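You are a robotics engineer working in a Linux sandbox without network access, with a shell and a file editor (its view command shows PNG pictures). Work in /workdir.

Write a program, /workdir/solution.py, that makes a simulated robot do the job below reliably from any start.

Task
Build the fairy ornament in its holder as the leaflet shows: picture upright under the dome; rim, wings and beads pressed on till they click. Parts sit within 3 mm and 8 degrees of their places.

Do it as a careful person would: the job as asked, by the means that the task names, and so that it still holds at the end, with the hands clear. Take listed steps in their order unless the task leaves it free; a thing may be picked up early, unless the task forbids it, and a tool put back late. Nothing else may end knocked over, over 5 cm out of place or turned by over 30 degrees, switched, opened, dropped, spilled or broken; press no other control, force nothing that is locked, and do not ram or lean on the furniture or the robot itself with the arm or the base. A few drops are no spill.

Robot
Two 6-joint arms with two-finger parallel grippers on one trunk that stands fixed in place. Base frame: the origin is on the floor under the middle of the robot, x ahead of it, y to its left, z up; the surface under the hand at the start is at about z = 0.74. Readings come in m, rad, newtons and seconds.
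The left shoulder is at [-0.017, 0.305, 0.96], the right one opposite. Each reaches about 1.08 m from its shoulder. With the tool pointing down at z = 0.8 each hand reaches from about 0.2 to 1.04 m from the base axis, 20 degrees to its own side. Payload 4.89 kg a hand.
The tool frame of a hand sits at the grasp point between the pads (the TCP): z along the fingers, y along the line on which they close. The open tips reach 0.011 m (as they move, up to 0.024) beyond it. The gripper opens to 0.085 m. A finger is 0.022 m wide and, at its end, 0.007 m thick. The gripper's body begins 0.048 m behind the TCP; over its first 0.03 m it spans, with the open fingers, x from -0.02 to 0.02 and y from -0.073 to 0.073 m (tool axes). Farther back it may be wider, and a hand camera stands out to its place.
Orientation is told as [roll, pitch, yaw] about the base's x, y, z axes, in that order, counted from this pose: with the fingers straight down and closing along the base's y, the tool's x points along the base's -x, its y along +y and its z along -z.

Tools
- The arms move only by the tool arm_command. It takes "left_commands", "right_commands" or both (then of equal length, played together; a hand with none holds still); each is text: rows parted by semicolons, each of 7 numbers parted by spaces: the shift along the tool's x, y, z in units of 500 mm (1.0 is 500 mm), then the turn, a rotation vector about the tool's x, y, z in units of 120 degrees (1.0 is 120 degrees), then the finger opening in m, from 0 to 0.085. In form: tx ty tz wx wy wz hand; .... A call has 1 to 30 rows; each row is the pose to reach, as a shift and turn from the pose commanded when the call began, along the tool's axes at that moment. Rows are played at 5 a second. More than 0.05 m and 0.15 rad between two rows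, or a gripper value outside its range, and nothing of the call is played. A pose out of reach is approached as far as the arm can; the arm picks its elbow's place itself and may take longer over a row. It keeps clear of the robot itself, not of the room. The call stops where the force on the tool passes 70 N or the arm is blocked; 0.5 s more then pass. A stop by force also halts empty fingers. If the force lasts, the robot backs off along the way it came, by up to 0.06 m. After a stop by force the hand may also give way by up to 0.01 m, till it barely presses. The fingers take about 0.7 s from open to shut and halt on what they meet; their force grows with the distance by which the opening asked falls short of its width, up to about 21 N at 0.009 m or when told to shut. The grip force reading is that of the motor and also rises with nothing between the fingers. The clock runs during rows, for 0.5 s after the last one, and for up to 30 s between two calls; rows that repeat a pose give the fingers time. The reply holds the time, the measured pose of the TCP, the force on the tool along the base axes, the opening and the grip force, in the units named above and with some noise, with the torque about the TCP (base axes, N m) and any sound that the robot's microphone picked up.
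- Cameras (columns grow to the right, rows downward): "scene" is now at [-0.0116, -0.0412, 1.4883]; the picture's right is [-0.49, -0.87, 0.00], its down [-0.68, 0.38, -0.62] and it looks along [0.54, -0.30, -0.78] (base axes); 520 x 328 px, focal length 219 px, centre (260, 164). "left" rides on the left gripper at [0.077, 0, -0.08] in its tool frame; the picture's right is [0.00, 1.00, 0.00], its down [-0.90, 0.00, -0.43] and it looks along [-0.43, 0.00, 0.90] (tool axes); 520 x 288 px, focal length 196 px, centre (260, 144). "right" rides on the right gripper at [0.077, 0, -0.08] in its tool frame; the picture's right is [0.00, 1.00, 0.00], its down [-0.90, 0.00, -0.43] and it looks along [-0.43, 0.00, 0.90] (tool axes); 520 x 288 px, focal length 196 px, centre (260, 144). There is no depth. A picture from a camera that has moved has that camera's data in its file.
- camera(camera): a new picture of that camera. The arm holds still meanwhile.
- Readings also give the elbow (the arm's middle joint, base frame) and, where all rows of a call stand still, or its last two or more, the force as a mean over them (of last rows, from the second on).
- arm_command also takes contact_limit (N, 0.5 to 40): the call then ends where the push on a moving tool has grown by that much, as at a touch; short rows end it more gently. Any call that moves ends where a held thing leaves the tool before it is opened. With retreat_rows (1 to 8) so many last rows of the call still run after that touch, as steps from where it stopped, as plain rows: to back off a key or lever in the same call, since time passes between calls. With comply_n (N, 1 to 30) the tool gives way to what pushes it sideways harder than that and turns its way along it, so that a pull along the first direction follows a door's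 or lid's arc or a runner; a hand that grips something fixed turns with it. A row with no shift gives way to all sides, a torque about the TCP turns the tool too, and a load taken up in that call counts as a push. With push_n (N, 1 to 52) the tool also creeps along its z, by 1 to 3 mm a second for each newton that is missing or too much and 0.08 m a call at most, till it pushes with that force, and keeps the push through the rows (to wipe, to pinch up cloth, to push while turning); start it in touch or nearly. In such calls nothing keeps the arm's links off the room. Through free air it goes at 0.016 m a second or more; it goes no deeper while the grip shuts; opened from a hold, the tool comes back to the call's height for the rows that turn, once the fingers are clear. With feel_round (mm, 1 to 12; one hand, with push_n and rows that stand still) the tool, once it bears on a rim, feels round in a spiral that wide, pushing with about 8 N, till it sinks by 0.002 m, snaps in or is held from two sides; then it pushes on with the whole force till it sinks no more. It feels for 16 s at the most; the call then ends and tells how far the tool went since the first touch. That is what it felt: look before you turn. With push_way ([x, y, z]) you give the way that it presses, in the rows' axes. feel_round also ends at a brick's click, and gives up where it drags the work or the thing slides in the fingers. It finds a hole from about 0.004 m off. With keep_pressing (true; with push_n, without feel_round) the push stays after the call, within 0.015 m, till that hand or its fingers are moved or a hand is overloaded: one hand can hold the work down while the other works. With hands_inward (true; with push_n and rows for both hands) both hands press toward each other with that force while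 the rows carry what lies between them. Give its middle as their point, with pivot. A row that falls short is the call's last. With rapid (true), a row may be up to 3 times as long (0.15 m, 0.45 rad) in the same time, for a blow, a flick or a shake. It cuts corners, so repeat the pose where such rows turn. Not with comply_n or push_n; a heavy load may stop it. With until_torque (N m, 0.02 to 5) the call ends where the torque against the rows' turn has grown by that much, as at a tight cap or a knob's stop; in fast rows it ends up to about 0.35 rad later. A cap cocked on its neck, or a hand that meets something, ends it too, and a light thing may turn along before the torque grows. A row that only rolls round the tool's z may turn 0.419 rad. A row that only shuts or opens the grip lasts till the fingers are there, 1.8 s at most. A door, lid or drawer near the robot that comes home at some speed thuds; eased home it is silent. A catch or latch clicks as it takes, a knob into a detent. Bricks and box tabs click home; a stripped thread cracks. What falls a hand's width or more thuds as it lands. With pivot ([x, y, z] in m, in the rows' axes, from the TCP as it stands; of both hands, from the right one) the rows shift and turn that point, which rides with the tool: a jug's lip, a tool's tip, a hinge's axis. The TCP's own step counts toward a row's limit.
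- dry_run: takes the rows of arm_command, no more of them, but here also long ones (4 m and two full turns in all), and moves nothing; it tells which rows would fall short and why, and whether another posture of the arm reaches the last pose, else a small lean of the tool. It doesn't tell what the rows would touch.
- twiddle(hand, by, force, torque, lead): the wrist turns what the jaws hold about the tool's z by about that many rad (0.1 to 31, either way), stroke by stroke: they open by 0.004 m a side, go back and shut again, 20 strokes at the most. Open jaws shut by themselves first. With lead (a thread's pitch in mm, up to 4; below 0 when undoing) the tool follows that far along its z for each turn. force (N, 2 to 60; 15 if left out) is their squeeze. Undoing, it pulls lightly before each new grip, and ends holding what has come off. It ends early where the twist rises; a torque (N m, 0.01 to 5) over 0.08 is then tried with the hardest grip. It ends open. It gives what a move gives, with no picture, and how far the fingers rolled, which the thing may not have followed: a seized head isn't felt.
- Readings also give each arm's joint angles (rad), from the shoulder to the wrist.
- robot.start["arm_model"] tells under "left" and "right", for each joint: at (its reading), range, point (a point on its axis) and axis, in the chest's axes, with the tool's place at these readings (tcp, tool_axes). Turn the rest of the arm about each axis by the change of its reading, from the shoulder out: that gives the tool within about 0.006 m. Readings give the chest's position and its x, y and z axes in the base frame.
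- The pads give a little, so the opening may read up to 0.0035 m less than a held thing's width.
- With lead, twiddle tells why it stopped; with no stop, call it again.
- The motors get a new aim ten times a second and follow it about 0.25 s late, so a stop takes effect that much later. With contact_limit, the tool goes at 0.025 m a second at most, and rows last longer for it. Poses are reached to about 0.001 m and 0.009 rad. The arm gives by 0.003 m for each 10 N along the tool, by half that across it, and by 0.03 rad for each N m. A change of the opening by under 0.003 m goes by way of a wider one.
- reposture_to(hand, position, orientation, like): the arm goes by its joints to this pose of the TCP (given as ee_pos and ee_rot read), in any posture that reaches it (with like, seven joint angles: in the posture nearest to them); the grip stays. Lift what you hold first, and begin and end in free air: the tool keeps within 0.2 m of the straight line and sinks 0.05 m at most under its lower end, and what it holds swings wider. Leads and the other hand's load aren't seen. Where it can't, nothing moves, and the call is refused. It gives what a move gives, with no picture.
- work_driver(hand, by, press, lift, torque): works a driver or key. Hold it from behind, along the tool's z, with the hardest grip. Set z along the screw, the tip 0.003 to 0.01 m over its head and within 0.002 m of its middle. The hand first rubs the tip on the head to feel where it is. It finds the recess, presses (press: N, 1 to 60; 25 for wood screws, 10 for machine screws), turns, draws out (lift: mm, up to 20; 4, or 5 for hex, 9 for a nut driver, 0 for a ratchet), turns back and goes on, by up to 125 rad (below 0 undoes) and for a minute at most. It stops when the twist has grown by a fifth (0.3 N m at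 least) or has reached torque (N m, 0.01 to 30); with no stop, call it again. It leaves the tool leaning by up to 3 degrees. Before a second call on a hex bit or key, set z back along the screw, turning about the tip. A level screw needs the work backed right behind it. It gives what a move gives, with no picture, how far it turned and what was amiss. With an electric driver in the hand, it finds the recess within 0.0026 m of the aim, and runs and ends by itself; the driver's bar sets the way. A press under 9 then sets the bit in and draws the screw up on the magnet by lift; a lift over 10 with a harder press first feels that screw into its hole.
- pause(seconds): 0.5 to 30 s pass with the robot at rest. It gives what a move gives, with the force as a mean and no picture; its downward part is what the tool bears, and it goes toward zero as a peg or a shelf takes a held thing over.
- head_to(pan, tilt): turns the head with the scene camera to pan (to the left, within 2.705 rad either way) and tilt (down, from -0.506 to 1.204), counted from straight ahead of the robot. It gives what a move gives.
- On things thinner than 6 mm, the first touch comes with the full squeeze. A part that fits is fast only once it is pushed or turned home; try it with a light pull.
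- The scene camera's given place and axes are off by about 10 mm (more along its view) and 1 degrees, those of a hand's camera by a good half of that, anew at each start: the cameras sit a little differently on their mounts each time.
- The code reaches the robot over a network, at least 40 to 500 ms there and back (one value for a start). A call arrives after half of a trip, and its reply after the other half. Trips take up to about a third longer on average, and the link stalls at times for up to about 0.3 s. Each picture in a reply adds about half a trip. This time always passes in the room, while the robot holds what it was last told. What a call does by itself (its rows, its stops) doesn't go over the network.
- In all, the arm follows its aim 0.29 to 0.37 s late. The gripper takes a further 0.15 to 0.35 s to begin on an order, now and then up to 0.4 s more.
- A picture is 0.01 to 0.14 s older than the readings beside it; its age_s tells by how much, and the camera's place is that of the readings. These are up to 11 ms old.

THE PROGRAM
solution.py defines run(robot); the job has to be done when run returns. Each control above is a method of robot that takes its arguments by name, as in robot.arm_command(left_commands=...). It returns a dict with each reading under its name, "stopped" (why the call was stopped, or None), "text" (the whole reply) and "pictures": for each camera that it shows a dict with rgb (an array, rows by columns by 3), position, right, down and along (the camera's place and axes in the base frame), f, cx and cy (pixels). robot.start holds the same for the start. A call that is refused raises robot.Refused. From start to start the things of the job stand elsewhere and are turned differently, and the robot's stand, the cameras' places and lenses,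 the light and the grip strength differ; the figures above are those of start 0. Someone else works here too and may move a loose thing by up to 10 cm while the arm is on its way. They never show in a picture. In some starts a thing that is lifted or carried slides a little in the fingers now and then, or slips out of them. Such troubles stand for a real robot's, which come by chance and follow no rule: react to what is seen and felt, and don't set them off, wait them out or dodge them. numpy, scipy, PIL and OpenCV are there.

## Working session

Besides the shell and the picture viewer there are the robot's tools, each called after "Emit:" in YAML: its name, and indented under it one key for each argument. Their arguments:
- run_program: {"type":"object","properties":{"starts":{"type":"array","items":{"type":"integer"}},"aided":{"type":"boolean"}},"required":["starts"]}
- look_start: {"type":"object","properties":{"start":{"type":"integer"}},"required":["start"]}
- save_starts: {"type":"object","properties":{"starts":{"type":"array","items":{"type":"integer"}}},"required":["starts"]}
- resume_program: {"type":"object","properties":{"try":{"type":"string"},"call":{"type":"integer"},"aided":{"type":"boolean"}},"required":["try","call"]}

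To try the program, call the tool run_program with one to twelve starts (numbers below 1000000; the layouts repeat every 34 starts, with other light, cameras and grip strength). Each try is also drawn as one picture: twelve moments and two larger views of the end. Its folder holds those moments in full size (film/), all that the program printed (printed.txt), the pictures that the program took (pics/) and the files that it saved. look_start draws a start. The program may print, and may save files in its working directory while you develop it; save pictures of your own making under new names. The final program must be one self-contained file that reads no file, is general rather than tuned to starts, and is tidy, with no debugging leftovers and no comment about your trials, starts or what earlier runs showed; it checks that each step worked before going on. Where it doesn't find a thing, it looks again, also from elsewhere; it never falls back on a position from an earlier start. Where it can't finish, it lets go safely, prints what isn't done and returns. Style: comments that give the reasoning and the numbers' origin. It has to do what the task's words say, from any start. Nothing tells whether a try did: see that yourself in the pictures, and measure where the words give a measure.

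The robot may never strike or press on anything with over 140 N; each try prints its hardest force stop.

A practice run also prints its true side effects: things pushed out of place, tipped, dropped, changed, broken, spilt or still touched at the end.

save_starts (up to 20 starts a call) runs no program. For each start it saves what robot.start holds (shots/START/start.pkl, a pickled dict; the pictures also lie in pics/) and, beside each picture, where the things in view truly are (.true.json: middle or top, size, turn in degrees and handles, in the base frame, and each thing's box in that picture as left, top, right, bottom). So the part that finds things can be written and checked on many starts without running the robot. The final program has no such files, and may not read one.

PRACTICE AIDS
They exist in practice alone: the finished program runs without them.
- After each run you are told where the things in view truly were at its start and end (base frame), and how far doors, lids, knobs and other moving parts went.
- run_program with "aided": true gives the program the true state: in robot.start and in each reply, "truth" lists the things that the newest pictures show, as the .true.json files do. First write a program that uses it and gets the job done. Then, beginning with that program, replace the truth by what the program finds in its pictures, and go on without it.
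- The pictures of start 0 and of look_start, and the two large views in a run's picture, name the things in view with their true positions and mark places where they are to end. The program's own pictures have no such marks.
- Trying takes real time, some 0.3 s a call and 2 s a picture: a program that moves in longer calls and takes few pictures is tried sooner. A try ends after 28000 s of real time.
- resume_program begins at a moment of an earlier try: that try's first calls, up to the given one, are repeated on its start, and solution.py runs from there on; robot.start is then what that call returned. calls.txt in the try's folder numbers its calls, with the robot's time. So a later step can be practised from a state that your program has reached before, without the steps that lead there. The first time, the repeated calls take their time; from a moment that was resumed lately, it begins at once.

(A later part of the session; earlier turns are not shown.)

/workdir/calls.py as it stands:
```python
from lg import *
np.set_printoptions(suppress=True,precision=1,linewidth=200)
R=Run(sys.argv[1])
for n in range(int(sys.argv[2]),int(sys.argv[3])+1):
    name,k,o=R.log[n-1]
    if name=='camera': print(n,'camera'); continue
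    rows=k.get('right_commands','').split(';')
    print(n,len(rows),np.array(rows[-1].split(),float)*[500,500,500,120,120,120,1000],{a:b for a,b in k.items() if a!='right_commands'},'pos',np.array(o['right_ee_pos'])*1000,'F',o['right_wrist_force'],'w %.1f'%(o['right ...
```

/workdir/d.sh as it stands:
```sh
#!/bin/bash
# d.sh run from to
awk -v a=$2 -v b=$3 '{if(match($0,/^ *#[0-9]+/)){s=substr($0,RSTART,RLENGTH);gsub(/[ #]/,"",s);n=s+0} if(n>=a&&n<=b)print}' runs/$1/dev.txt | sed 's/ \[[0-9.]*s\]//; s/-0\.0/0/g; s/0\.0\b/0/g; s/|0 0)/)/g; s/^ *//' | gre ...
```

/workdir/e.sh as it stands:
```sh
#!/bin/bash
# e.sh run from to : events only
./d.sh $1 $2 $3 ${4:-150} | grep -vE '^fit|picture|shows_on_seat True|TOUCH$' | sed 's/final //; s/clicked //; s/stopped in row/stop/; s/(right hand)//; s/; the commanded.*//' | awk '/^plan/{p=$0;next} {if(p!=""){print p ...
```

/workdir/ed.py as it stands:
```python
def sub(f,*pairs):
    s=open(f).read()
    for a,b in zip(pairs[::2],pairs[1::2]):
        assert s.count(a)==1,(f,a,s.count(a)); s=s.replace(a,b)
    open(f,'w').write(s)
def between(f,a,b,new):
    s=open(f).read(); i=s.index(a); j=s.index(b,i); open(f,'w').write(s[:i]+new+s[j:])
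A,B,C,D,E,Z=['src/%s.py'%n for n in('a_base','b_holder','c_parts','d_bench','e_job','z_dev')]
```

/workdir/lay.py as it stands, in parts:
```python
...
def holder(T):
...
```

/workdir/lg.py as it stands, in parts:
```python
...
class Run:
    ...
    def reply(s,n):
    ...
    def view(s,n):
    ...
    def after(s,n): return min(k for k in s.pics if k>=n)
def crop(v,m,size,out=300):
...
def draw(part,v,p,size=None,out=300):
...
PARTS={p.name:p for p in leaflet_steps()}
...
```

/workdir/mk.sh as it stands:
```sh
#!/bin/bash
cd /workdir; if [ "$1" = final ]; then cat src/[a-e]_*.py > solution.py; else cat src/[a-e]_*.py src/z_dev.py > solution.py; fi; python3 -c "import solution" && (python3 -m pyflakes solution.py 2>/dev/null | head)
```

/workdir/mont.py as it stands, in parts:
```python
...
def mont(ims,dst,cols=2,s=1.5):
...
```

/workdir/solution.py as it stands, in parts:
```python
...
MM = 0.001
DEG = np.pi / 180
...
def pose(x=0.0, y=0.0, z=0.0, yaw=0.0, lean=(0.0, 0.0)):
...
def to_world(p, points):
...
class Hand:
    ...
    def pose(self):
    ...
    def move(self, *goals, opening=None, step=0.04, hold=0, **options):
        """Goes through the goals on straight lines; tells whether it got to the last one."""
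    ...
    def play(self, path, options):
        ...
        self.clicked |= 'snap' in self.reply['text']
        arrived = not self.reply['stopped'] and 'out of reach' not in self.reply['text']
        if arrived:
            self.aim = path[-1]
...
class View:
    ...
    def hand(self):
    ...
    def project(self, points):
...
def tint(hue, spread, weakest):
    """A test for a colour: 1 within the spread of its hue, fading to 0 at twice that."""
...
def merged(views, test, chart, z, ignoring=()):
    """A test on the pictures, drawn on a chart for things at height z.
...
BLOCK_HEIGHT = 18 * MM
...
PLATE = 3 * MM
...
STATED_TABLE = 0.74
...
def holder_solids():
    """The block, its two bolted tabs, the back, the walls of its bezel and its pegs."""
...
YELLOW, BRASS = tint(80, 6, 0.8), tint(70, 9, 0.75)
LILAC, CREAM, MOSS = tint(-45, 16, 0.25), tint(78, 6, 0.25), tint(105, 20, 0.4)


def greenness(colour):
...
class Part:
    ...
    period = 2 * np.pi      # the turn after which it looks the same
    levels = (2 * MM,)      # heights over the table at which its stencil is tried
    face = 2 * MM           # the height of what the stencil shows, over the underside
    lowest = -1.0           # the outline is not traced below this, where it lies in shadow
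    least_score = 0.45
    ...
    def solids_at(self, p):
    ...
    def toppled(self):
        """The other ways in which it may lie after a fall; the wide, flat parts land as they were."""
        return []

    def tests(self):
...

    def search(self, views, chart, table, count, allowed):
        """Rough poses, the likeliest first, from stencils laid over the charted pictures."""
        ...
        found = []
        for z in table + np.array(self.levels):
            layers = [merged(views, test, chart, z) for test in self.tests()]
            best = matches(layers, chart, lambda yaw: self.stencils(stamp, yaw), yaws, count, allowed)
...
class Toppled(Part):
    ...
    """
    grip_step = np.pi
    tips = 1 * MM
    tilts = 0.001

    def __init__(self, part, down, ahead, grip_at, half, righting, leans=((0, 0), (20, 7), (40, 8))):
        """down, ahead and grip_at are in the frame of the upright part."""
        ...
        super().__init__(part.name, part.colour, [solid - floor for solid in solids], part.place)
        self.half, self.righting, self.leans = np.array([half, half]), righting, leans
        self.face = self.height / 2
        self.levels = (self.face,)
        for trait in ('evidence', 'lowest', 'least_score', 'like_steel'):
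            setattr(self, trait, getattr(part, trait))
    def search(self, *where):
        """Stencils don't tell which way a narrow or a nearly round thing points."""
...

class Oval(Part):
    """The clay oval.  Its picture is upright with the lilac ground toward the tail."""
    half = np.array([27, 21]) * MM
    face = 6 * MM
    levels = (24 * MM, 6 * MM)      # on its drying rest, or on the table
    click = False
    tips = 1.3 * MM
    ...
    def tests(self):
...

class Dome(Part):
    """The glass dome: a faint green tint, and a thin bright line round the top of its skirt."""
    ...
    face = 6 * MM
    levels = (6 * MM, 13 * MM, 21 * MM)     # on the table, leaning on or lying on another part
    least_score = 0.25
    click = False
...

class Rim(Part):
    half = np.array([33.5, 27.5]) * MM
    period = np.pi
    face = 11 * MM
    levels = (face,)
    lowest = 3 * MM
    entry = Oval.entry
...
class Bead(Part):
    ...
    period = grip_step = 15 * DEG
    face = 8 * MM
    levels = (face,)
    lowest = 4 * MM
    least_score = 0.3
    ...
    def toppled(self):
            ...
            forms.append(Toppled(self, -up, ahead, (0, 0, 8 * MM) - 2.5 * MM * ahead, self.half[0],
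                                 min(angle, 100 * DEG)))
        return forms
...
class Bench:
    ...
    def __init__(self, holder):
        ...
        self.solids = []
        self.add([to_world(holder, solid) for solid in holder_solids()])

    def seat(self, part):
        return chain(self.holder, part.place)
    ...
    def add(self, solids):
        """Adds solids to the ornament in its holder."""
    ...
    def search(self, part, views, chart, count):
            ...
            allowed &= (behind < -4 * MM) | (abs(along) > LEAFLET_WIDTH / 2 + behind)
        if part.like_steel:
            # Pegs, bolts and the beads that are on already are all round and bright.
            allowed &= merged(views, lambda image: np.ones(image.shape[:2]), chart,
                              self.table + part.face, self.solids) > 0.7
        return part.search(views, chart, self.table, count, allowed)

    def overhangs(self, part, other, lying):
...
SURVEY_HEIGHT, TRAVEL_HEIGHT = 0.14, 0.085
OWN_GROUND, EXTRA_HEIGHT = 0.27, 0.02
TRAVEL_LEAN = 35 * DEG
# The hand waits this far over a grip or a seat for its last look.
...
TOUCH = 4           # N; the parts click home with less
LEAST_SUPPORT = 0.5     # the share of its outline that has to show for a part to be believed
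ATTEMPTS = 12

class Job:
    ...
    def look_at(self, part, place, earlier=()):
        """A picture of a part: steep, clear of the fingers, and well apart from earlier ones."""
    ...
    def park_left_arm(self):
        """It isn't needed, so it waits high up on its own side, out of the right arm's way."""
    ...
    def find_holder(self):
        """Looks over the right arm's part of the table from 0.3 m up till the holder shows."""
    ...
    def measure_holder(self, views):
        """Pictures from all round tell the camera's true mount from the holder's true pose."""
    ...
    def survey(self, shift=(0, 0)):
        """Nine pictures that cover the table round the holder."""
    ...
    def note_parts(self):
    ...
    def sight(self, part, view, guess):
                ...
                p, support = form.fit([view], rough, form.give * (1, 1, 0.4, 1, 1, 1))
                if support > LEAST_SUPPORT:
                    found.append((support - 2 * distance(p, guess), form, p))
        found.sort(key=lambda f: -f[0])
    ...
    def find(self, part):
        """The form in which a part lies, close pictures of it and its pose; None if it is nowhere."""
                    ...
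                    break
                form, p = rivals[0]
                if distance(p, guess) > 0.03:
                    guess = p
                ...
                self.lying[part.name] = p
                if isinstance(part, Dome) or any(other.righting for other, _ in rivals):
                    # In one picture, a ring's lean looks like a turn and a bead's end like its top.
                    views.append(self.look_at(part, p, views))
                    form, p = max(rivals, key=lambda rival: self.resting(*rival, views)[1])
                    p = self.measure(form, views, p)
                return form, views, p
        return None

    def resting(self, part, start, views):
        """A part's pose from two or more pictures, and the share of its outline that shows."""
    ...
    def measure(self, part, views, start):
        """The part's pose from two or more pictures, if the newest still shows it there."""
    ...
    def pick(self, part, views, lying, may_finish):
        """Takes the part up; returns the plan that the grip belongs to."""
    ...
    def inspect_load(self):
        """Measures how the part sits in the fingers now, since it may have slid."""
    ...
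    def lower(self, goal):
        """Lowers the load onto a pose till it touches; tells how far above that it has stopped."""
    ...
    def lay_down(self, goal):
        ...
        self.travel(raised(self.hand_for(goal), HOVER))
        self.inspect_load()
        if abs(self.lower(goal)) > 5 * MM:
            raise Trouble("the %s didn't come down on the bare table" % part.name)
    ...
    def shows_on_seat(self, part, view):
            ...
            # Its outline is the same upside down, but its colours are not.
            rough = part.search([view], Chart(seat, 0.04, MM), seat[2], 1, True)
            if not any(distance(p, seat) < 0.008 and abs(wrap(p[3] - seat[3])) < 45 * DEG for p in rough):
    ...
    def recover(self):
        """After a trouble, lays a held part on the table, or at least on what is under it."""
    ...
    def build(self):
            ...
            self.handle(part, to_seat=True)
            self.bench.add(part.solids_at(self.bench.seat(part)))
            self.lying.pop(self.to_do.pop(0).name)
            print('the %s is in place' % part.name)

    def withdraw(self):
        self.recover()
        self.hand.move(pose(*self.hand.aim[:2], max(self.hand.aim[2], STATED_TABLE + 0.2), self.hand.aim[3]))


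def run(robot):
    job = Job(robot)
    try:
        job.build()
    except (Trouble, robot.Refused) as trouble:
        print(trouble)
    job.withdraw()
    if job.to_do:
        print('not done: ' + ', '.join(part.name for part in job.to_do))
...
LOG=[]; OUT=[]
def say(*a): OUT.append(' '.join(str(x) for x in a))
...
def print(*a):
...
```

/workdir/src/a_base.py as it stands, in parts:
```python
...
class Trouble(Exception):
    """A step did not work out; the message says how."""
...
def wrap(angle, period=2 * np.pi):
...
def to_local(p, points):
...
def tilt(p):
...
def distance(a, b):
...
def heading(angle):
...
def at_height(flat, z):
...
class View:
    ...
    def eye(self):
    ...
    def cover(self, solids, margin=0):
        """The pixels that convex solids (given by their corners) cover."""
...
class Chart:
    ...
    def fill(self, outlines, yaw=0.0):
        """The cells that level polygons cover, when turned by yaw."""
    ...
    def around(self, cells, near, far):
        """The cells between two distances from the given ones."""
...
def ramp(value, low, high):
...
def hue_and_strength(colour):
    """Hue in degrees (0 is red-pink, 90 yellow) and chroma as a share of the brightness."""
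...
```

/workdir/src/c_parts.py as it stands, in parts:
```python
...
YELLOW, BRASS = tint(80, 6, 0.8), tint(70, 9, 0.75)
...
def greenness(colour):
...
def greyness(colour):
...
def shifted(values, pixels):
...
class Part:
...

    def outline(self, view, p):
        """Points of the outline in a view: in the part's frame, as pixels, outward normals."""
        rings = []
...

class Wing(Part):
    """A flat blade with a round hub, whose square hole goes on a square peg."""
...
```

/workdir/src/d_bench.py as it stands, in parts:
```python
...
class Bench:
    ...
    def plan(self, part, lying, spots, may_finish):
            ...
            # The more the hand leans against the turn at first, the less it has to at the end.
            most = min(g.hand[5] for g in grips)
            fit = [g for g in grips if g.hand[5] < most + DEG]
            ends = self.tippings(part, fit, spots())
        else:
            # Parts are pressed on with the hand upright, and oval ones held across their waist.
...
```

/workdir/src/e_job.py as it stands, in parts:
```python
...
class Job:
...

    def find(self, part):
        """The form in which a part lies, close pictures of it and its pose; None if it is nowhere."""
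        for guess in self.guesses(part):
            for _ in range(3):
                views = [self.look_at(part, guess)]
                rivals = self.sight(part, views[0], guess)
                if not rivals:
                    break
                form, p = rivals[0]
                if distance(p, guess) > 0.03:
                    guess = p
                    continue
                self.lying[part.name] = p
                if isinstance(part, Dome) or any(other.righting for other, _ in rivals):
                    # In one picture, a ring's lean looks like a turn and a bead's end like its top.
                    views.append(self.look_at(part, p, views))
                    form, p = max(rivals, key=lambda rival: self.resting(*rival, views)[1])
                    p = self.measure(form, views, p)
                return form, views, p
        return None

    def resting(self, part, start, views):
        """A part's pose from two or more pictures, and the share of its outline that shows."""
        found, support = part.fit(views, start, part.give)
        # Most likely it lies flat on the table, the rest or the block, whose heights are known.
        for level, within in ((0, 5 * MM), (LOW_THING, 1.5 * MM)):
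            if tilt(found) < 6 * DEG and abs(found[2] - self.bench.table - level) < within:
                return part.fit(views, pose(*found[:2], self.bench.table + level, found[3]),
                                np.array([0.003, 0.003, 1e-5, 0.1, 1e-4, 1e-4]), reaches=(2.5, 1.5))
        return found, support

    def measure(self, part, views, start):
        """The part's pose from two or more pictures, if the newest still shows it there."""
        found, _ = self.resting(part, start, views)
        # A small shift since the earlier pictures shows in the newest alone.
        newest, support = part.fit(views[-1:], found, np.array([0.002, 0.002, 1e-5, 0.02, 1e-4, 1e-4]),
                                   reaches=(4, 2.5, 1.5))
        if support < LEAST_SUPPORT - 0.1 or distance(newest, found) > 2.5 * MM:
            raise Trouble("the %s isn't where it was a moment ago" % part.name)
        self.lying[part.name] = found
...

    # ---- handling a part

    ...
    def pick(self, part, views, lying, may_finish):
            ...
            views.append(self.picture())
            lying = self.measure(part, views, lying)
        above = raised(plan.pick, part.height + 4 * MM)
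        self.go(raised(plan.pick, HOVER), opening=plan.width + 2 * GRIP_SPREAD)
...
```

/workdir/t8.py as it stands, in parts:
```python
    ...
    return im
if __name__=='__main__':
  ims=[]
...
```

```bash
cd /workdir && cp -r src src_015 && python3 - <<'EOF'
from ed import *
sub(A,"""        arrived = not self.reply['stopped'] and 'out of reach' not in self.reply['text']
""","""        arrived = (not self.reply['stopped'] and 'out of reach' not in self.reply['text']
                   and np.linalg.norm(self.pose[:3] - path[-1][:3]) < 0.02)
""")
sub(C,
"""    levels = (2 * MM,)      # heights over the table at which its stencil is tried
    face = 2 * MM           # the height of what the stencil shows, over the underside
""","""    levels = (0, BLOCK_HEIGHT + PLATE)      # it is looked for on the table and on the holder
    face = 2 * MM           # the height of what the stencil shows, over the underside
""",
'''        """The other ways in which it may lie after a fall; the wide, flat parts land as they were."""
        return []
''','''        """The other ways in which it may lie after a fall."""
        return []
''',
"""    def search(self, views, chart, table, count, allowed):""","""    def search(self, views, chart, table, count, allowed=True, ignoring=()):""",
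"""        for z in table + np.array(self.levels):
            layers = [merged(views, test, chart, z) for test in self.tests()]""",
"""        for z in table + self.face + np.array(self.levels):
            layers = [merged(views, test, chart, z, ignoring) for test in self.tests()]""",
"""    grip_step = np.pi
    tips = 1 * MM
    tilts = 0.001

    def __init__(self, part, down, ahead, grip_at, half, righting, leans=((0, 0), (20, 7), (40, 8))):""",
"""    tips = 1 * MM
    tilts = 0.001

    def __init__(self, part, down, ahead, grip_at, half, righting, leans=STEEP_LEANS, grip_step=np.pi):""",
"""        self.half, self.righting, self.leans = np.array([half, half]), righting, leans
        self.face = self.height / 2
        self.levels = (self.face,)
""","""        self.half, self.face = np.array([half, half]), self.height / 2
        self.righting, self.leans, self.grip_step = righting, leans, grip_step
""",
"""class Oval(Part):
""",'''class Disc(Part):
    """One of the three oval parts.  They land flat, but may turn over as they fall off an edge."""

    def toppled(self):
        over = copy.copy(self)
        over.solids = [solid * (1, -1, -1) + (0, 0, self.height) for solid in self.solids]
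        over.righting, over.leans, over.period, over.grip_step = 112 * DEG, STEEP_LEANS, np.pi, np.pi
        return [over]


class Oval(Disc):
''',
"""    levels = (24 * MM, 6 * MM)      # on its drying rest, or on the table
""","""    levels = (18 * MM, 0)       # on its drying rest (or the holder), or on the table
""",
"class Dome(Part):","class Dome(Disc):","class Rim(Part):","class Rim(Disc):",
"""    levels = (6 * MM, 13 * MM, 21 * MM)     # on the table, leaning on or lying on another part
""","""    levels = (0, 7 * MM, 15 * MM, 26 * MM)      # it may lean on another part or lie on it
""",
"""    face = 11 * MM
    levels = (face,)
""","""    face = 11 * MM
""",
"""    face = 8 * MM
    levels = (face,)
""","""    face = 8 * MM
""",
"""                                 min(angle, 100 * DEG)))""","""                                 min(angle, 100 * DEG), grip_step=30 * DEG))""",
"""LILAC, CREAM, MOSS = tint(-45, 16, 0.25), tint(78, 6, 0.25), tint(105, 20, 0.4)
""","""LILAC, CREAM, MOSS = tint(-45, 16, 0.25), tint(78, 6, 0.25), tint(105, 20, 0.4)
STEEP_LEANS = ((0, 0), (20, 7), (40, 8))
""")
sub(D,
"""        self.add([to_world(holder, solid) for solid in holder_solids()])
""","""        self.add([to_world(holder, solid) for solid in holder_solids()])
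        self.steel = self.solids[1:]
""",
"""        if part.like_steel:
            # Pegs, bolts and the beads that are on already are all round and bright.
            allowed &= merged(views, lambda image: np.ones(image.shape[:2]), chart,
                              self.table + part.face, self.solids) > 0.7
        return part.search(views, chart, self.table, count, allowed)
""","""        # Pegs, bolts, the back's ends and the beads that are on already are all round and bright.
        return part.search(views, chart, self.table, count, allowed, self.steel if part.like_steel else ())
""")
sub(E,
"""LEAST_SUPPORT = 0.5     # the share of its outline that has to show for a part to be believed
""","""# The share of its outline that has to show for a part to be believed; more among the things of
# the next kit, which have the same colours.
LEAST_SUPPORT, FIRM_SUPPORT = 0.5, 0.75
""",
"""OWN_GROUND, EXTRA_HEIGHT = 0.27, 0.02
""","""NEXT_KIT, OWN_GROUND, EXTRA_HEIGHT = 0.33, 0.27, 0.02
""",
"""                if support > LEAST_SUPPORT:
                    found.append""","""                if support > (LEAST_SUPPORT if abs(p[1] - self.bench.holder[1]) < NEXT_KIT else FIRM_SUPPORT):
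                    found.append""",
"""                if isinstance(part, Dome) or any(other.righting for other, _ in rivals):
                    # In one picture, a ring's lean looks like a turn and a bead's end like its top.
                    views.append(self.look_at(part, p, views))
                    form, p = max(rivals, key=lambda rival: self.resting(*rival, views)[1])
                    p = self.measure(form, views, p)
                return form, views, p
""","""                # One picture leaves the height open, and a ring's lean looks like a turn in it.
                views.append(self.look_at(part, p, views))
                form, p = max(rivals, key=lambda rival: self.resting(*rival, views)[1])
                return form, views, self.measure(form, views, p)
""",
"""                form, p = rivals[0]
""","""                p = rivals[0][1]
""",
"seat[2], 1, True)","seat[2], 1)",
"""            self.bench.add(part.solids_at(self.bench.seat(part)))
""","""            solids = part.solids_at(self.bench.seat(part))
            self.bench.add(solids)
            self.bench.steel += solids if part.like_steel else []
""")
between(E,"    def withdraw(self):","    if job.to_do:",'''    def withdraw(self):
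        aim = self.hand.aim
        self.hand.move(pose(*aim[:2], max(aim[2], STATED_TABLE + 0.2), aim[3]))


def run(robot):
    job = Job(robot)
    for step in (job.build, job.recover, job.withdraw):
        try:
            step()
        except (Trouble, robot.Refused) as trouble:
            print(trouble)
''')
EOF
cat > x_flip.py <<'EOF'

# flips the three oval parts on purpose and photographs them
def build(j):
    j.park_left_arm(); j.measure_holder(j.find_holder()); j.note_parts()
    tp=Disc.toppled
    for part in j.to_do[:3]:
        try:
            Disc.toppled=lambda s:[]
            for _ in range(2):
                form,views,p=j.find(part)
                plan=j.pick(tp(part)[0],views,p,True); j.lay_down(plan.goal)
                if plan.goal[4:].any(): break
            g=j.lying[part.name]; V=[]
            for k in range(3):
                V.append(j.look_at(part,g,V)); say('FLIPPED',part.name,SPY.n,[(t['centre'],t['tilt']) for t in LOG[-1][2].get('truth',[]) if t['name'].endswith(part.name)])
                T=[t for t in LOG[-1][2].get('truth',[]) if t['name'].endswith(part.name)]
                if T: g=pose(*T[0]['centre'][:2],j.bench.table); j.lying[part.name]=g
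        except Trouble as t: print(t); j.recover()
    j.survey()
Job.build=build
EOF
./mk.sh; cat x_flip.py >> solution.py; python3 -c "import solution"
```

```text
(no output)
```

Emit:
run_program:
  starts: [73,36]
  aided: true

```text
start 73: the program ran to its end; ended at 210 s after 93 calls; force stops 0; side effects: none; picture: runs/016_start73/film.png
truly, at the start (base frame, m): dusted clay oval middle [0.634, -0.194, 0.761], turned -59.0 degrees; glass dome middle [0.811, -0.235, 0.746], turned -4.0 degrees; brass rim middle [0.927, -0.075, 0.747], turned 32.0 degrees; purple wing middle [0.783, -0.505, 0.746], turned 155.0 degrees; pink wing middle [0.833, -0.122, 0.746], turned 9.0 degrees; green wing middle [0.646, -0.498, 0.746], turned -145.0 degrees; yellow wing middle [0.757, -0.624, 0.746], turned 99.0 degrees; pearl bead middle [0.829, -0.617, 0.747], turned 55.0 degrees; pearl bead middle [0.565, -0.27, 0.747], turned -46.0 degrees; pearl bead middle [0.586, -0.655, 0.747], turned -14.0 degrees; picket fence middle [0.65, -0.005, 0.757], turned -85.0 degrees; window wall middle [0.652, 0.095, 0.771], turned -93.0 degrees; picket fence middle [0.71, -0.005, 0.757], turned -94.0 degrees; drying rest middle [0.622, -0.159, 0.749], turned -71.0 degrees; window wall middle [0.722, 0.095, 0.771], turned -84.0 degrees; signpost middle [0.784, 0.016, 0.765], turned -100.0 degrees
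truly, at the end (base frame, m): dusted clay oval middle [0.693, -0.722, 0.743], turned -89.0 degrees; glass dome middle [0.765, -0.173, 0.746], turned -4.0 degrees; brass rim middle [0.927, -0.075, 0.747], turned 32.0 degrees; purple wing middle [0.783, -0.505, 0.746], turned 155.0 degrees; pink wing middle [0.833, -0.122, 0.746], turned 9.0 degrees; green wing middle [0.646, -0.498, 0.746], turned -145.0 degrees; yellow wing middle [0.757, -0.624, 0.746], turned 99.0 degrees; pearl bead middle [0.829, -0.617, 0.747], turned 55.0 degrees; pearl bead middle [0.565, -0.27, 0.747], turned -46.0 degrees; drying rest middle [0.622, -0.159, 0.749], turned -71.0 degrees; picket fence middle [0.65, -0.005, 0.757], turned -85.0 degrees; picket fence middle [0.71, -0.005, 0.757], turned -94.0 degrees; window wall middle [0.652, 0.095, 0.771], turned -93.0 degrees; window wall middle [0.722, 0.095, 0.771], turned -84.0 degrees; ornament back middle [0.709, -0.37, 0.764], turned -90.0 degrees; signpost middle [0.784, 0.016, 0.765], turned -100.0 degrees
#51 the oval didn't come down on the bare table
#69 the dome isn't where it was a moment ago
#74 the hand has no room at the rim
#93 not done: oval, dome, rim, pink wing, purple wing, yellow wing, green wing, top bead, upper tail bead, lower tail bead
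calls 93 t 210.5 cpu 52 left 10

start 36: the program ran to its end; ended at 288 s after 133 calls; force stops 0; side effects: none; picture: runs/016_start36/film.png
truly, at the start (base frame, m): dusted clay oval middle [0.811, -0.246, 0.761], turned -73.0 degrees; glass dome middle [0.908, -0.25, 0.746], turned -140.0 degrees; brass rim middle [0.599, -0.276, 0.747], turned 136.0 degrees; purple wing middle [0.908, -0.72, 0.746], turned 69.0 degrees; pink wing middle [0.887, -0.076, 0.746], turned 72.0 degrees; green wing middle [0.654, -0.393, 0.746], turned 100.0 degrees; yellow wing middle [0.946, -0.419, 0.746], turned -93.0 degrees; pearl bead middle [0.932, -0.342, 0.747], turned 81.0 degrees; pearl bead middle [0.861, -0.45, 0.747], turned 57.0 degrees; pearl bead middle [0.761, -0.471, 0.747], turned 59.0 degrees; window wall middle [0.752, 0.095, 0.771], turned -93.0 degrees; picket fence middle [0.75, -0.005, 0.757], turned -85.0 degrees; ornament back middle [0.809, -0.37, 0.764], turned -90.0 degrees; plain wall middle [0.752, 0.19, 0.771], turned -86.0 degrees; picket fence middle [0.81, -0.005, 0.757], turned -94.0 degrees; window wall middle [0.822, 0.095, 0.771], turned -84.0 degrees
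truly, at the end (base frame, m): dusted clay oval middle [0.839, -0.566, 0.743], turned -89.0 degrees; glass dome middle [0.667, -0.537, 0.746], turned 158.0 degrees; brass rim middle [0.594, -0.105, 0.747], turned 175.0 degrees; purple wing middle [0.908, -0.72, 0.746], turned 69.0 degrees; pink wing middle [0.887, -0.076, 0.746], turned 72.0 degrees; green wing middle [0.654, -0.393, 0.746], turned 100.0 degrees; yellow wing middle [0.946, -0.419, 0.746], turned -93.0 degrees; pearl bead middle [0.932, -0.342, 0.747], turned 81.0 degrees; pearl bead middle [0.861, -0.45, 0.747], turned 57.0 degrees; pearl bead middle [0.761, -0.471, 0.747], turned 59.0 degrees; picket fence middle [0.75, -0.005, 0.757], turned -85.0 degrees; drying rest middle [0.809, -0.209, 0.749], turned -85.0 degrees; picket fence middle [0.81, -0.005, 0.757], turned -94.0 degrees; window wall middle [0.752, 0.095, 0.771], turned -93.0 degrees; window wall middle [0.822, 0.095, 0.771], turned -84.0 degrees; signpost middle [0.884, 0.016, 0.765], turned -100.0 degrees
#56 the oval didn't come down on the bare table
#83 the dome slipped out of the fingers
#133 not done: oval, dome, rim, pink wing, purple wing, yellow wing, green wing, top bead, upper tail bead, lower tail bead
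calls 133 t 288.2 cpu 57 left 10
```

```bash
cd /workdir && ./e.sh 016_start73 35 80; echo; ./e.sh 016_start36 35 120; python3 calls.py 016_start73 44 53 | cut -c1-190
```

```text
measure_holder (709.8 -369.9 758.0|0) mount [-2.9  3.2 -7.   0.4  6.4  3.8] foot (907.8 -363.9 740|1.0)
note_parts oval(633.8 -193.9 758.0|30) dome(811.8 -233.9 740|90) rim(925.8 -73.9 740|150) pink w(859.8 -133.9 740|100) purple(813.8 -503.9 740|240) ye
plan pick (628.8 -197.5 783.4|29.9|19.9 -34.7) w42 False put (478.3 -78.3 770.7|80|-70.9 12.5)
pick held (-12.3 0 -23.3|0|0.1 39.8) w 42.1
lower high 12.3 False w 42.1 off [-0.4  0. ]
>> the oval didn't come down on the bare table t=121
lower high 0.1 False w 42.1 off [-0.   0.4]
plan pick (811.0 -235.2 763.2|85.7) w42 False put (473.8 -103.9 763.2|85.7)
>> the dome isn't where it was a moment ago t=165
>> the hand has no room at the rim t=181

measure_holder (809.8 -369.8 757.7|0) mount [  0.2   7.4   5.1   7.2 -13.8   3. ] foot (1023.8 -403.8 739.7|0)
note_parts oval(809.8 -245.8 757.7|20) dome(907.8 -249.8 739.7|130) rim(597.8 -275.8 739.7|50) pink w(911.8 -57.8 739.7|160) purple(915.8 -749.8 739.7
plan pick (805.7 -248.0 783.2|15.7|10.8 -38.5) w42 False put (668.8 -552.3 770.5|-60|62.4 36.0)
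pick held (-12.4 0 -24.3|-0.1|-0.1 39.8) w 42.1
lower high 12.1 False w 42.1 off [0.6 0.3]
>> the oval didn't come down on the bare table t=128
lower high 2.5 False w 42.1 off [-0.1  0.1]
plan pick (907.9 -249.9 763.0|-49.6) w42 False put (655.8 -529.8 763.0|-109.6)
pick held (-0.3 0 -22.9|-179.7|0.1 0.2) w 42.2
#83 stop 14 : the held thing left the tool
>> the dome slipped out of the fingers t=191
plan pick (595.7 -279.2 766.1|46.2|28.9 -27.7) w55 False put (596.3 -113.9 771.0|80|-70.9 12.5)
pick held (-12.6 0 -23.3|-0.2|0 39.9) w 54.6
lower high -0.7 False w 54.6 off [-0.8  0.3]
FLIPPED rim 109 [([0.594, -0.105, 0.747], 180)]
FLIPPED rim 111 [([0.594, -0.105, 0.747], 180)]
FLIPPED rim 114 [([0.594, -0.105, 0.747], 180)]
44 7 [ 6.4 -0.   7.7  0.   0.   0.  51. ] {'contact_limit': 4} pos [ 629.3 -196.7  783.7] F [0.2, 0.2, -0.7] w 50.8 
45 3 [0. 0. 0. 0. 0. 0. 0.] {} pos [ 629.3 -196.7  783.7] F [-0.4, 0.4, 0.0] w 42.1 
46 3 [-22.5   0.  -26.8   0.    0.    0.    0. ] {} pos [ 628.1 -197.3  817.4] F [0.3, 0.7, 0.0] w 42.1 
47 22 [ 37.4 178.4 -66.1  16.3 103.9 -56.3   0. ] {} pos [478.9 -77.5 844.9] F [0.0, 1.3, -0.1] w 42.1 
48 4 [-38.2   0.   12.3   0.    0.    0.    0. ] {} pos [478.7 -79.  801.8] F [0.4, -0.1, 0.5] w 42.1 
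49 camera
50 1 [ 0.9 -0.3  2.9  0.7  5.2  1.   0. ] {} pos [478.5 -81.8 802.8] F [0.2, 0.2, 0.2] w 42.1 
51 9 [-30.5   0.7   6.8   0.    0.    0.    0. ] {'contact_limit': 4} pos [477.5 -81.3 773.9] F [0.1, -0.8, -0.1] w 42.1 stopped in row 9 (right hand): the force on the tool changed
52 22 [ 171.4 -259.6  465.9  -23.8  -80.7   73.2    0. ] {} pos [ 650.8 -610.3  846.7] F [-0.1, -0.6, -0.4] w 42.1 
53 7 [  16.3 -106.2   67.6   -4.9   -7.7   15.8    0. ] {} pos [ 688.1 -721.2  802.1] F [0.7, 0.6, 0.1] w 42.1 
```

```bash
cd /workdir && python3 - <<'EOF'
from ed import *
sub(E,"""        self.inspect_load()
        if abs(self.lower(goal)) > 5 * MM:""","""        if not part.righting:
            self.inspect_load()
        if abs(self.lower(goal)) > 6 * MM:""")
EOF
sed -i 's/for part in j.to_do\[:3\]/for part in j.to_do[:2]/' x_flip.py; ./mk.sh; cat x_flip.py >> solution.py; python3 - <<'EOF'
from lg import *
R=Run('016_start36'); ims=[]
for n in R.pics:
    if 84<n<115:
        v=R.view(n); T=[t for t in v.truth if 'rim' in t['name']]
        if T:
            t=T[0]; m=v.project(np.array(t['centre'])); 
            im,_=crop(v,m,65,300); im=im.copy(); cv2.putText(im,'%d t%d'%(n,t['tilt']),(3,15),0,.5,(255,255,255),1); ims.append(im)
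mont([ims[0],ims[1]]+ims[-3:],'v/a.png',5,1)
EOF
```

```text
(no output)
```

View /workdir/v/a.png

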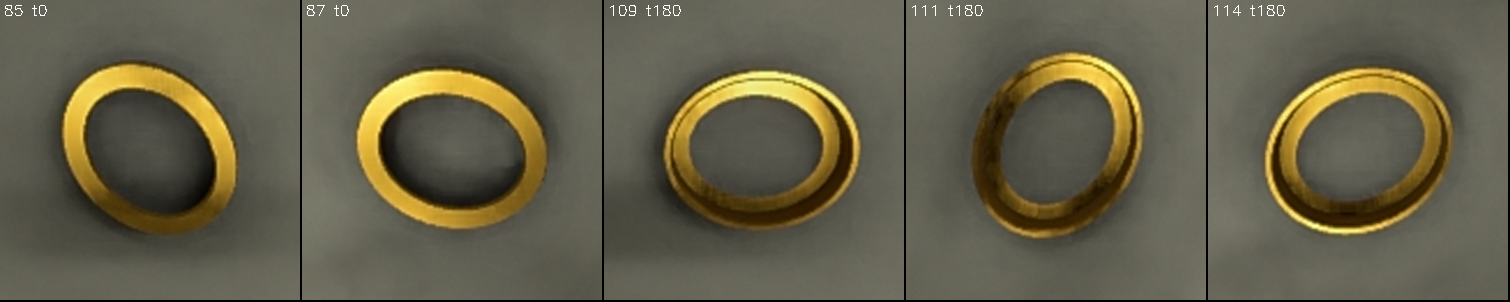

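Emit:
run_program:
  starts: [48]
  aided: true

```text
start 48: the program ran to its end; ended at 210 s after 89 calls; force stops 0; side effects: none; picture: runs/017_start48/film.png
truly, at the start (base frame, m): dusted clay oval middle [0.82, -0.178, 0.761], turned -112.0 degrees; glass dome middle [0.946, -0.146, 0.746], turned -168.0 degrees; brass rim middle [0.626, -0.169, 0.747], turned -167.0 degrees; purple wing middle [0.807, -0.566, 0.746], turned 135.0 degrees; pink wing middle [0.638, -0.274, 0.746], turned 20.0 degrees; green wing middle [0.961, -0.338, 0.746], turned 108.0 degrees; yellow wing middle [0.695, -0.593, 0.746], turned 84.0 degrees; pearl bead middle [0.846, -0.474, 0.747], turned -171.0 degrees; pearl bead middle [0.791, -0.423, 0.747], turned 3.0 degrees; pearl bead middle [0.683, -0.384, 0.747], turned 66.0 degrees; picket fence middle [0.75, 0.045, 0.757], turned -85.0 degrees; window wall middle [0.752, 0.145, 0.771], turned -93.0 degrees; picket fence middle [0.81, 0.045, 0.757], turned -94.0 degrees; window wall middle [0.822, 0.145, 0.771], turned -84.0 degrees; plain wall middle [0.752, 0.24, 0.771], turned -86.0 degrees
truly, at the end (base frame, m): dusted clay oval middle [0.577, -0.575, 0.743], turned -168.0 degrees; glass dome middle [0.946, -0.146, 0.746], turned -168.0 degrees; brass rim middle [0.626, -0.169, 0.747], turned -167.0 degrees; purple wing middle [0.807, -0.566, 0.746], turned 135.0 degrees; pink wing middle [0.638, -0.274, 0.746], turned 20.0 degrees; yellow wing middle [0.695, -0.593, 0.746], turned 84.0 degrees; pearl bead middle [0.846, -0.474, 0.747], turned -171.0 degrees; pearl bead middle [0.791, -0.423, 0.747], turned 3.0 degrees; pearl bead middle [0.683, -0.384, 0.747], turned 66.0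 degrees; picket fence middle [0.75, 0.045, 0.757], turned -85.0 degrees; picket fence middle [0.81, 0.045, 0.757], turned -94.0 degrees; window wall middle [0.752, 0.145, 0.771], turned -93.0 degrees; drying rest middle [0.841, -0.148, 0.749], turned -124.0 degrees; window wall middle [0.822, 0.145, 0.771], turned -84.0 degrees; signpost middle [0.884, 0.066, 0.765], turned -100.0 degrees; ornament back middle [0.809, -0.32, 0.764], turned -90.0 degrees
#70 the hand has no room at the dome
#89 not done: oval, dome, rim, pink wing, purple wing, yellow wing, green wing, top bead, upper tail bead, lower tail bead
calls 89 t 209.7 cpu 40 left 10
```

```bash
cd /workdir && grep FLIPPED runs/017_start48/dev.txt; python3 - <<'EOF'
from lg import *
R=Run('017_start48'); ims=[]
for n in R.pics:
    if 55<n:
        v=R.view(n); T=[t for t in v.truth if 'oval' in t['name']]
        if T:
            t=T[0]; m=v.project(np.array(t['centre'])+(0,0,.003)); 
            if not(20<m[0]<500 and 20<m[1]<270) or not v.clear[int(m[1]),int(m[0])]: continue
            c=v.image[int(m[1])-4:int(m[1])+5,int(m[0])-4:int(m[0])+5].mean((0,1)); print(n,c,np.array(hue_and_strength(c)))
            im,_=crop(v,m,65,300); im=im.copy(); cv2.putText(im,'%d t%d'%(n,t['tilt']),(3,15),0,.5,(255,255,255),1); ims.append(im)
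mont(ims[:5],'v/a.png',5,1)
EOF
```

```text
FLIPPED oval 60 [([0.577, -0.575, 0.743], 180)]
FLIPPED oval 62 [([0.577, -0.575, 0.743], 180)]
FLIPPED oval 65 [([0.577, -0.575, 0.743], 180)]
60 [1.18 1.06 0.74] [74.84  0.46]
62 [1.27 1.14 0.81] [74.63  0.44]
65 [1.36 1.23 0.87] [75.41  0.43]
84 [1.32 1.2  0.85] [75.3   0.42]
86 [1.52 1.37 0.96] [75.58  0.45]
```

View /workdir/v/a.png

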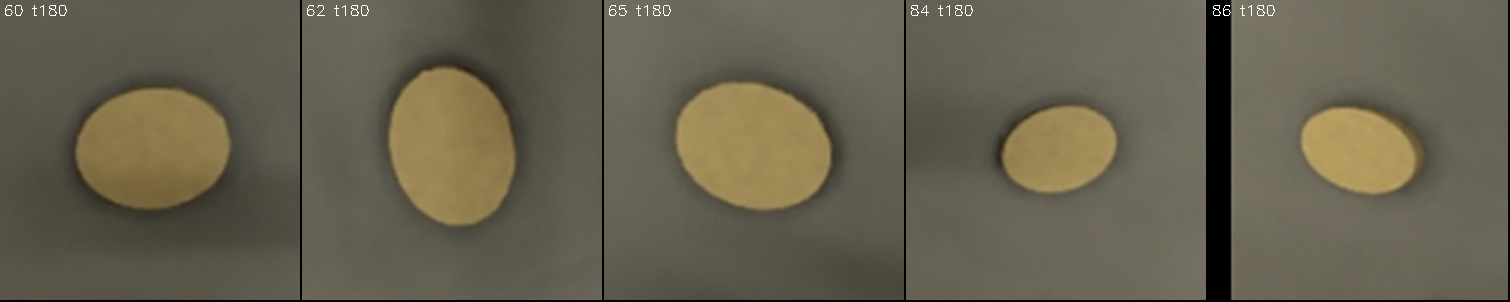

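```bash
cd /workdir && python3 - <<'EOF'
from ed import *
between(C,"class Disc(Part):","class Wing(Part):",'''class Disc(Part):
    """One of the three oval parts.  They land flat, but may turn over as they fall off an edge."""
    period = np.pi

    def toppled(self):
        """Stood on its end, it falls onto its underside from 80 degrees or less."""
        over = copy.copy(self)
        over.solids = self.turned_over()
        over.righting, over.leans, over.period = 112 * DEG, STEEP_LEANS, np.pi
        return [over]

    def turned_over(self):
        return [solid * (1, -1, -1) + (0, 0, self.height) for solid in self.solids]


class Oval(Disc):
    """The clay oval.  Its picture is upright with the lilac ground toward the tail."""
    half = np.array([27, 21]) * MM
    period = 2 * np.pi
    face = 6 * MM
    levels = (18 * MM, 0)       # on its drying rest (or the holder), or on the table
    click = False
    tips = 1.3 * MM
    entry = 10 * MM

    def __init__(self):
        super().__init__('oval', lambda c: np.maximum.reduce([LILAC(c), CREAM(c), MOSS(c)]),
                         [prism(ellipse(self.half), 0, self.face)], pose(z=PLATE))
        self.traced = [at_height(ellipse(self.half - 0.2 * MM), self.face)]

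    def toppled(self):
        over, = super().toppled()
        over.colour = CREAM     # its back is bare clay
        return [over]

    def tests(self):
        return super().tests() if self.righting else [LILAC, YELLOW]

    def stencils(self, stamp, yaw):
        if self.righting:
            return super().stencils(stamp, yaw)
        rim = ellipse(self.half)
        ends = [stamp.fill([hull(rim[side * rim[:, 0] > 16 * MM])], yaw) for side in (-1, 1)]
        return [(end, stamp.around(end, 3 * MM, 9 * MM)) for end in ends]


class Dome(Disc):
    """The glass dome: a faint green tint, and a thin bright line round the top of its skirt."""
    half = Oval.half
    face = 6 * MM
    levels = (0, 7 * MM, 15 * MM, 26 * MM)      # it may lean on another part or lie on it
    least_score = 0.25
    click = False
    tips = 1 * MM
    entry = Oval.entry - Oval.face

    def __init__(self):
        super().__init__('dome', self.glass, [np.vstack([
            prism(ellipse(self.half), 0, self.face), at_height(ellipse(self.half / 2), 12 * MM)])],
            pose(z=PLATE + Oval.face))
        self.traced = [at_height(ellipse(self.half - 0.3 * MM), self.face)]

    @staticmethod
    def glass(image):
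        smooth = cv2.GaussianBlur(image, (0, 0), 1)
        return ramp(greenness(smooth), 0.02, 0.04) * greyness(smooth)

    @staticmethod
    def thin_lines(image):
        green = np.log(cv2.GaussianBlur(image[..., 1], (0, 0), 0.5) + 0.1)
        lines = ramp(cv2.morphologyEx(green, cv2.MORPH_TOPHAT, np.ones((4, 4))), 0.03, 0.09)
        return cv2.dilate(lines, np.ones((2, 2)))

    def tests(self):
        return [self.glass, self.thin_lines]

    def stencils(self, stamp, yaw):
        inner = stamp.fill([ellipse(self.half - 2 * MM)], yaw)
        outside = stamp.around(inner, 4 * MM, 8 * MM)
        return [(inner, outside), (stamp.around(inner, 0, 2.5 * MM), outside)]

    def evidence(self, profiles):
        green = np.log(ndimage.gaussian_filter1d(profiles[..., 1], 1.5, axis=1) + 0.1)
        line = np.minimum(green - shifted(green, -1.5), green - shifted(green, 1.5))
        bend = 2 * green - shifted(green, -1.5) - shifted(green, 1.5)
        return np.maximum(bend, 0) * ramp(line, -0.02, 0.02) / 0.06

    def backing(self, views, p):
        """The line is the same either way up, but the tint reaches past it on the skirt's side."""
        if not self.righting:
            return 0
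        here, there = [], []
        for view in views:
            own, other = (view.cover([to_world(p, solid) for solid in solids])
                          for solids in (self.solids, self.turned_over()))
            glass = self.glass(view.image)
            here += list(glass[own & ~other & view.clear])
            there += list(glass[other & ~own & view.clear])
        # The two crescents differ by about 0.4 when they show well; in doubt it is upright.
        return 0.3 * (sum(here) / (len(here) + 10) - sum(there) / (len(there) + 10) - 0.1)


class Rim(Disc):
    half = np.array([33.5, 27.5]) * MM
    face = 11 * MM
    lowest = 3 * MM
    entry = Oval.entry

    def __init__(self):
        super().__init__('rim', BRASS, [prism(ellipse(self.half), 0, 15 * MM)], pose(z=PLATE))
        # The edges are rounded, so the outline shows a little inside them.
        self.traced = [prism(ellipse(self.half - 0.7 * MM), 0, 14.5 * MM)]

    def stencils(self, stamp, yaw):
        body = stamp.fill([ellipse(self.half - MM)], yaw)
        hole = stamp.fill([ellipse(self.half - 7 * MM)], yaw)
        middle = stamp.fill([ellipse(self.half - 14 * MM)], yaw)
        return [(body - hole, middle + stamp.around(body, 3 * MM, 8 * MM))]

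    def outline(self, view, p):
        """The outer outline and half of the lip: the near half, or the far one if it is below."""
        lip = at_height(ellipse(self.half - 8.2 * MM, 90), 0.5 * MM if self.righting else 14.5 * MM)
        pixels = view.project(to_world(p, lip))
        sides = np.roll(pixels, -1, 0) - np.roll(pixels, 1, 0)
        normals = sides @ [[0, -1], [1, 0]] / np.linalg.norm(sides, axis=1, keepdims=True)
        near = ((to_local(p, view.eye) - lip)[:, :2] * lip[:, :2]).sum(1) > 0
        return [np.vstack([outer, inner[~near if self.righting else near]])
                for outer, inner in zip(super().outline(view, p), (lip, pixels, normals))]


''')
sub(C,'''    def outline(self, view, p):
        """Points of the outline in a view:''','''    def backing(self, views, p):
        """What speaks for a pose besides the outline, on the scale of the outline's share."""
        return 0

    def outline(self, view, p):
        """Points of the outline in a view:''')
sub(D,"""            most = min(g.hand[5] for g in grips)
            fit = [g for g in grips if g.hand[5] < most + DEG]
            ends = self.tippings(part, fit, spots())
""","""            most = max(g.lean for g in grips)
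            fit = [g for g in grips if abs(g.lean) == most and abs(wrap(g.angle, np.pi)) < DEG]
            ends = self.tippings(part, [g for g in fit if g.hand[5] < DEG], spots())
""")
between(E,"    def find(self, part):","    # ---- handling a part",'''    def find(self, part):
        """The form in which a part lies, close pictures of it and its pose; None if it is nowhere."""
        for guess in self.guesses(part):
            for _ in range(3):
                views = [self.look_at(part, guess)]
                rivals = self.sight(part, views[0], guess)
                if not rivals:
                    break
                earlier, guess = guess, rivals[0][1]
                if distance(earlier, guess) > 0.03:
                    continue
                # One picture leaves the height open, and a ring's lean looks like a turn in it.
                views.append(self.look_at(part, guess, views))
                fits = [(form, *self.resting(form, views, p)) for form, p in rivals]
                form, p, support = max(fits, key=lambda f: f[2] + f[0].backing(views, f[1]))
                if support > LEAST_SUPPORT and self.still_at(form, views[-1], p):
                    return form, views, p
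        return None

    def resting(self, part, views, start):
        """A part's pose from two or more pictures, and the share of its outline that shows."""
        found, support = part.fit(views, start, part.give)
        # Most likely it lies flat on the table, the rest or the block, whose heights are known.
        for level, within in ((0, 5 * MM), (LOW_THING, 1.5 * MM)):
            if tilt(found) < 6 * DEG and abs(found[2] - self.bench.table - level) < within:
                return part.fit(views, pose(*found[:2], self.bench.table + level, found[3]),
                                np.array([0.003, 0.003, 1e-5, 0.1, 1e-4, 1e-4]), reaches=(2.5, 1.5))
        return found, support

    def still_at(self, part, view, p):
        """Whether the newest picture, taken alone, shows a part at a pose; if so, that is noted."""
        seen, support = part.fit([view], p, np.array([0.002, 0.002, 1e-5, 0.02, 1e-4, 1e-4]),
                                 reaches=(4, 2.5, 1.5))
        if support < LEAST_SUPPORT - 0.1 or distance(seen, p) > 2.5 * MM:
            return False
        self.lying[part.name] = p
        return True

''')
sub(E,"""            lying = self.measure(part, views, lying)
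""","""            lying, _ = self.resting(part, views, lying)
            if not self.still_at(part, views[-1], lying):
                raise Trouble("the %s isn't where it was a moment ago" % part.name)
""")
EOF
cat > t31.py <<'EOF'
# replays Job.sight + the two-view choice on logged pictures:  t31.py run part n1 n2 [n1 n2 ...]
from lg import *
def job(R,done=0):
    J=Job.__new__(Job); J.bench=Bench(R.holder); J.lying={}
    for p in leaflet_steps()[:done]:
        s=p.solids_at(J.bench.seat(p)); J.bench.add(s); J.bench.steel+=s if p.like_steel else []
    return J
def show(p): return '(%.1f %.1f %.1f|%.0f|%.0f %.0f)'%(*(p[:3]*1000),*(p[3:]/DEG))
def test(r,name,a,b,guess=None):
    R=Run(r); part=PARTS[name]; J=job(R,list(PARTS).index(name)); V=[R.view(a),R.view(b)]
    T=[t for t in V[0].truth or [] if t['name'].endswith(name if 'bead' not in name else 'bead')]
    if guess is None:
        v=V[0]; guess=pose(*(v.eye[:2]+.037*heading(v.hand[3])),J.bench.table)
    t=min(T,key=lambda t:distance(np.array(t['centre']),guess),default=None)
    t0=time.time(); rivals=J.sight(part,V[0],guess); fits=[(f,*J.resting(f,V,p)) for f,p in rivals]
    fits=sorted([(q+f.backing(V,p),f,p) for f,p,q in fits],key=lambda f:-f[0])
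    o=[f for f in fits if f[1].righting!=fits[0][1].righting][:1]
    print(r,name,a,t and (t['centre'],t['tilt']),' vs '.join('T%.0f %s %.2f'%(f.righting/DEG,show(p),q) for q,f,p in fits[:1]+o),'%.0fs'%(time.time()-t0))
    return R,J,V,fits
if __name__=='__main__':
    for a in [('017_start48','oval',60,62),('017_start48','oval',62,65),('017_start48','oval',36,38),('016_start36','rim',109,111),('016_start36','rim',111,114),('016_start36','rim',85,87),('015_start40','dome',88,90),('015_start40','dome',54,56),('015_start73','dome',58,60),('012_start55','dome',54,57),('012_start65','dome',56,59)]:
        R=Run(a[0]); test(a[0],a[1],R.after(a[2]),R.after(max(a[3],R.after(a[2])+1)))
EOF
./mk.sh; python3 t31.py
```

```text
017_start48 oval 60 ([0.577, -0.575, 0.743], 180) T112 (577.2 -574.9 740.0|102|0 -0) 0.92 2s
017_start48 oval 62 ([0.577, -0.575, 0.743], 180) T112 (577.4 -574.6 740.0|102|0 0) 0.87 2s
017_start48 oval 37 ([0.82, -0.178, 0.761], 0) T0 (820.0 -178.4 758.0|338|-0 0) 0.87 2s
016_start36 rim 109 ([0.594, -0.105, 0.747], 180) T112 (594.0 -105.2 739.7|85|0 -0) 0.76 vs T0 (594.9 -105.5 740.6|86|-3 -9) 0.72 1s
016_start36 rim 111 ([0.594, -0.105, 0.747], 180) T0 (593.5 -105.4 739.7|88|-0 -0) 0.74 vs T112 (593.9 -105.4 739.7|85|0 -0) 0.64 2s
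016_start36 rim 85 ([0.599, -0.276, 0.747], 0) T0 (599.0 -275.8 739.7|46|0 0) 0.99 vs T112 (599.0 -275.7 739.7|47|0 0) 0.68 2s
015_start40 dome 88 ([0.69, -0.103, 0.746], 180) T112 (690.2 -103.1 739.7|95|-0 -0) 1.00 vs T0 (690.2 -103.1 739.7|95|-0 -0) 0.99 4s
015_start40 dome 54 ([0.651, -0.1, 0.75], 12) T112 (649.0 -100.0 744.0|80|3 12) 1.00 vs T0 (649.0 -100.0 744.0|80|3 12) 1.00 3s
015_start73 dome 58 ([0.811, -0.235, 0.746], 0) T0 (810.7 -235.1 739.7|86|-0 -0) 1.00 vs T112 (810.7 -235.1 739.7|86|-0 -0) 0.78 4s
012_start55 dome 54 None T0 (984.6 -214.9 740.2|149|0 0) 0.99 vs T112 (984.6 -214.9 740.2|149|0 0) 0.89 4s
012_start65 dome 56 None T0 (952.0 -0.8 754.5|66|1 -1) 0.89 vs T112 (952.0 -0.8 754.6|66|1 -1) 0.76 4s
```

```bash
cd /workdir && cat > t32.py <<'EOF'
from t31 import *
R,J,V,fits=test('016_start36','rim',109,111); f,p=fits[0][1:]
V.append(R.view(114))
mont([draw(f,v,p,out=400) for v in V],'v/a.png',3,1)
for z in (0.5,2,3,4,5):
  for w in (7.5,8.2,9):
    def outline(s,view,p,z=z,w=w):
        lip=at_height(ellipse(s.half-w*MM,90),z*MM); px=view.project(to_world(p,lip)); sd=np.roll(px,-1,0)-np.roll(px,1,0); n=sd@[[0,-1],[1,0]]/np.linalg.norm(sd,axis=1,keepdims=True); return lip,px,n
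    Rim.outline=outline; o=[]
    for v in V:
        P,u,n,_=f.sightings(v,p,2.5); m=((v.project(to_world(p,P))-u)*n).sum(1); o.append('%d %.2f %.2f'%(len(P),m.mean(),m.std()))
    print(z,w,o)
EOF
python3 t32.py
```

```text
016_start36 rim 109 ([0.594, -0.105, 0.747], 180) T112 (594.0 -105.2 739.7|85|0 -0) 0.76 vs T0 (594.9 -105.5 740.6|86|-3 -9) 0.72 1s
0.5 7.5 ['86 -0.89 1.02', '90 -0.73 0.34', '90 -0.79 0.78']
0.5 8.2 ['87 -0.24 1.11', '90 -0.01 0.33', '90 -0.02 0.71']
0.5 9 ['87 0.66 1.09', '90 0.86 0.43', '90 0.81 0.70']
2 7.5 ['86 -1.10 0.81', '90 -0.94 0.55', '90 -0.97 0.59']
2 8.2 ['86 -0.37 0.82', '90 -0.21 0.55', '90 -0.21 0.49']
2 9 ['86 0.49 0.83', '90 0.68 0.62', '90 0.60 0.50']
3 7.5 ['87 -1.23 0.69', '90 -1.09 0.71', '90 -1.11 0.47']
3 8.2 ['87 -0.50 0.70', '90 -0.34 0.71', '90 -0.34 0.39']
3 9 ['86 0.36 0.71', '90 0.54 0.78', '90 0.47 0.39']
4 7.5 ['87 -1.38 0.62', '90 -1.20 0.81', '90 -1.26 0.39']
4 8.2 ['87 -0.63 0.65', '90 -0.49 0.87', '90 -0.45 0.36']
4 9 ['87 0.24 0.66', '90 0.41 0.94', '90 0.35 0.31']
5 7.5 ['87 -1.58 0.61', '90 -1.28 0.86', '90 -1.40 0.38']
5 8.2 ['87 -0.80 0.66', '90 -0.64 1.04', '90 -0.59 0.39']
5 9 ['87 0.11 0.68', '90 0.27 1.11', '90 0.22 0.33']
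```

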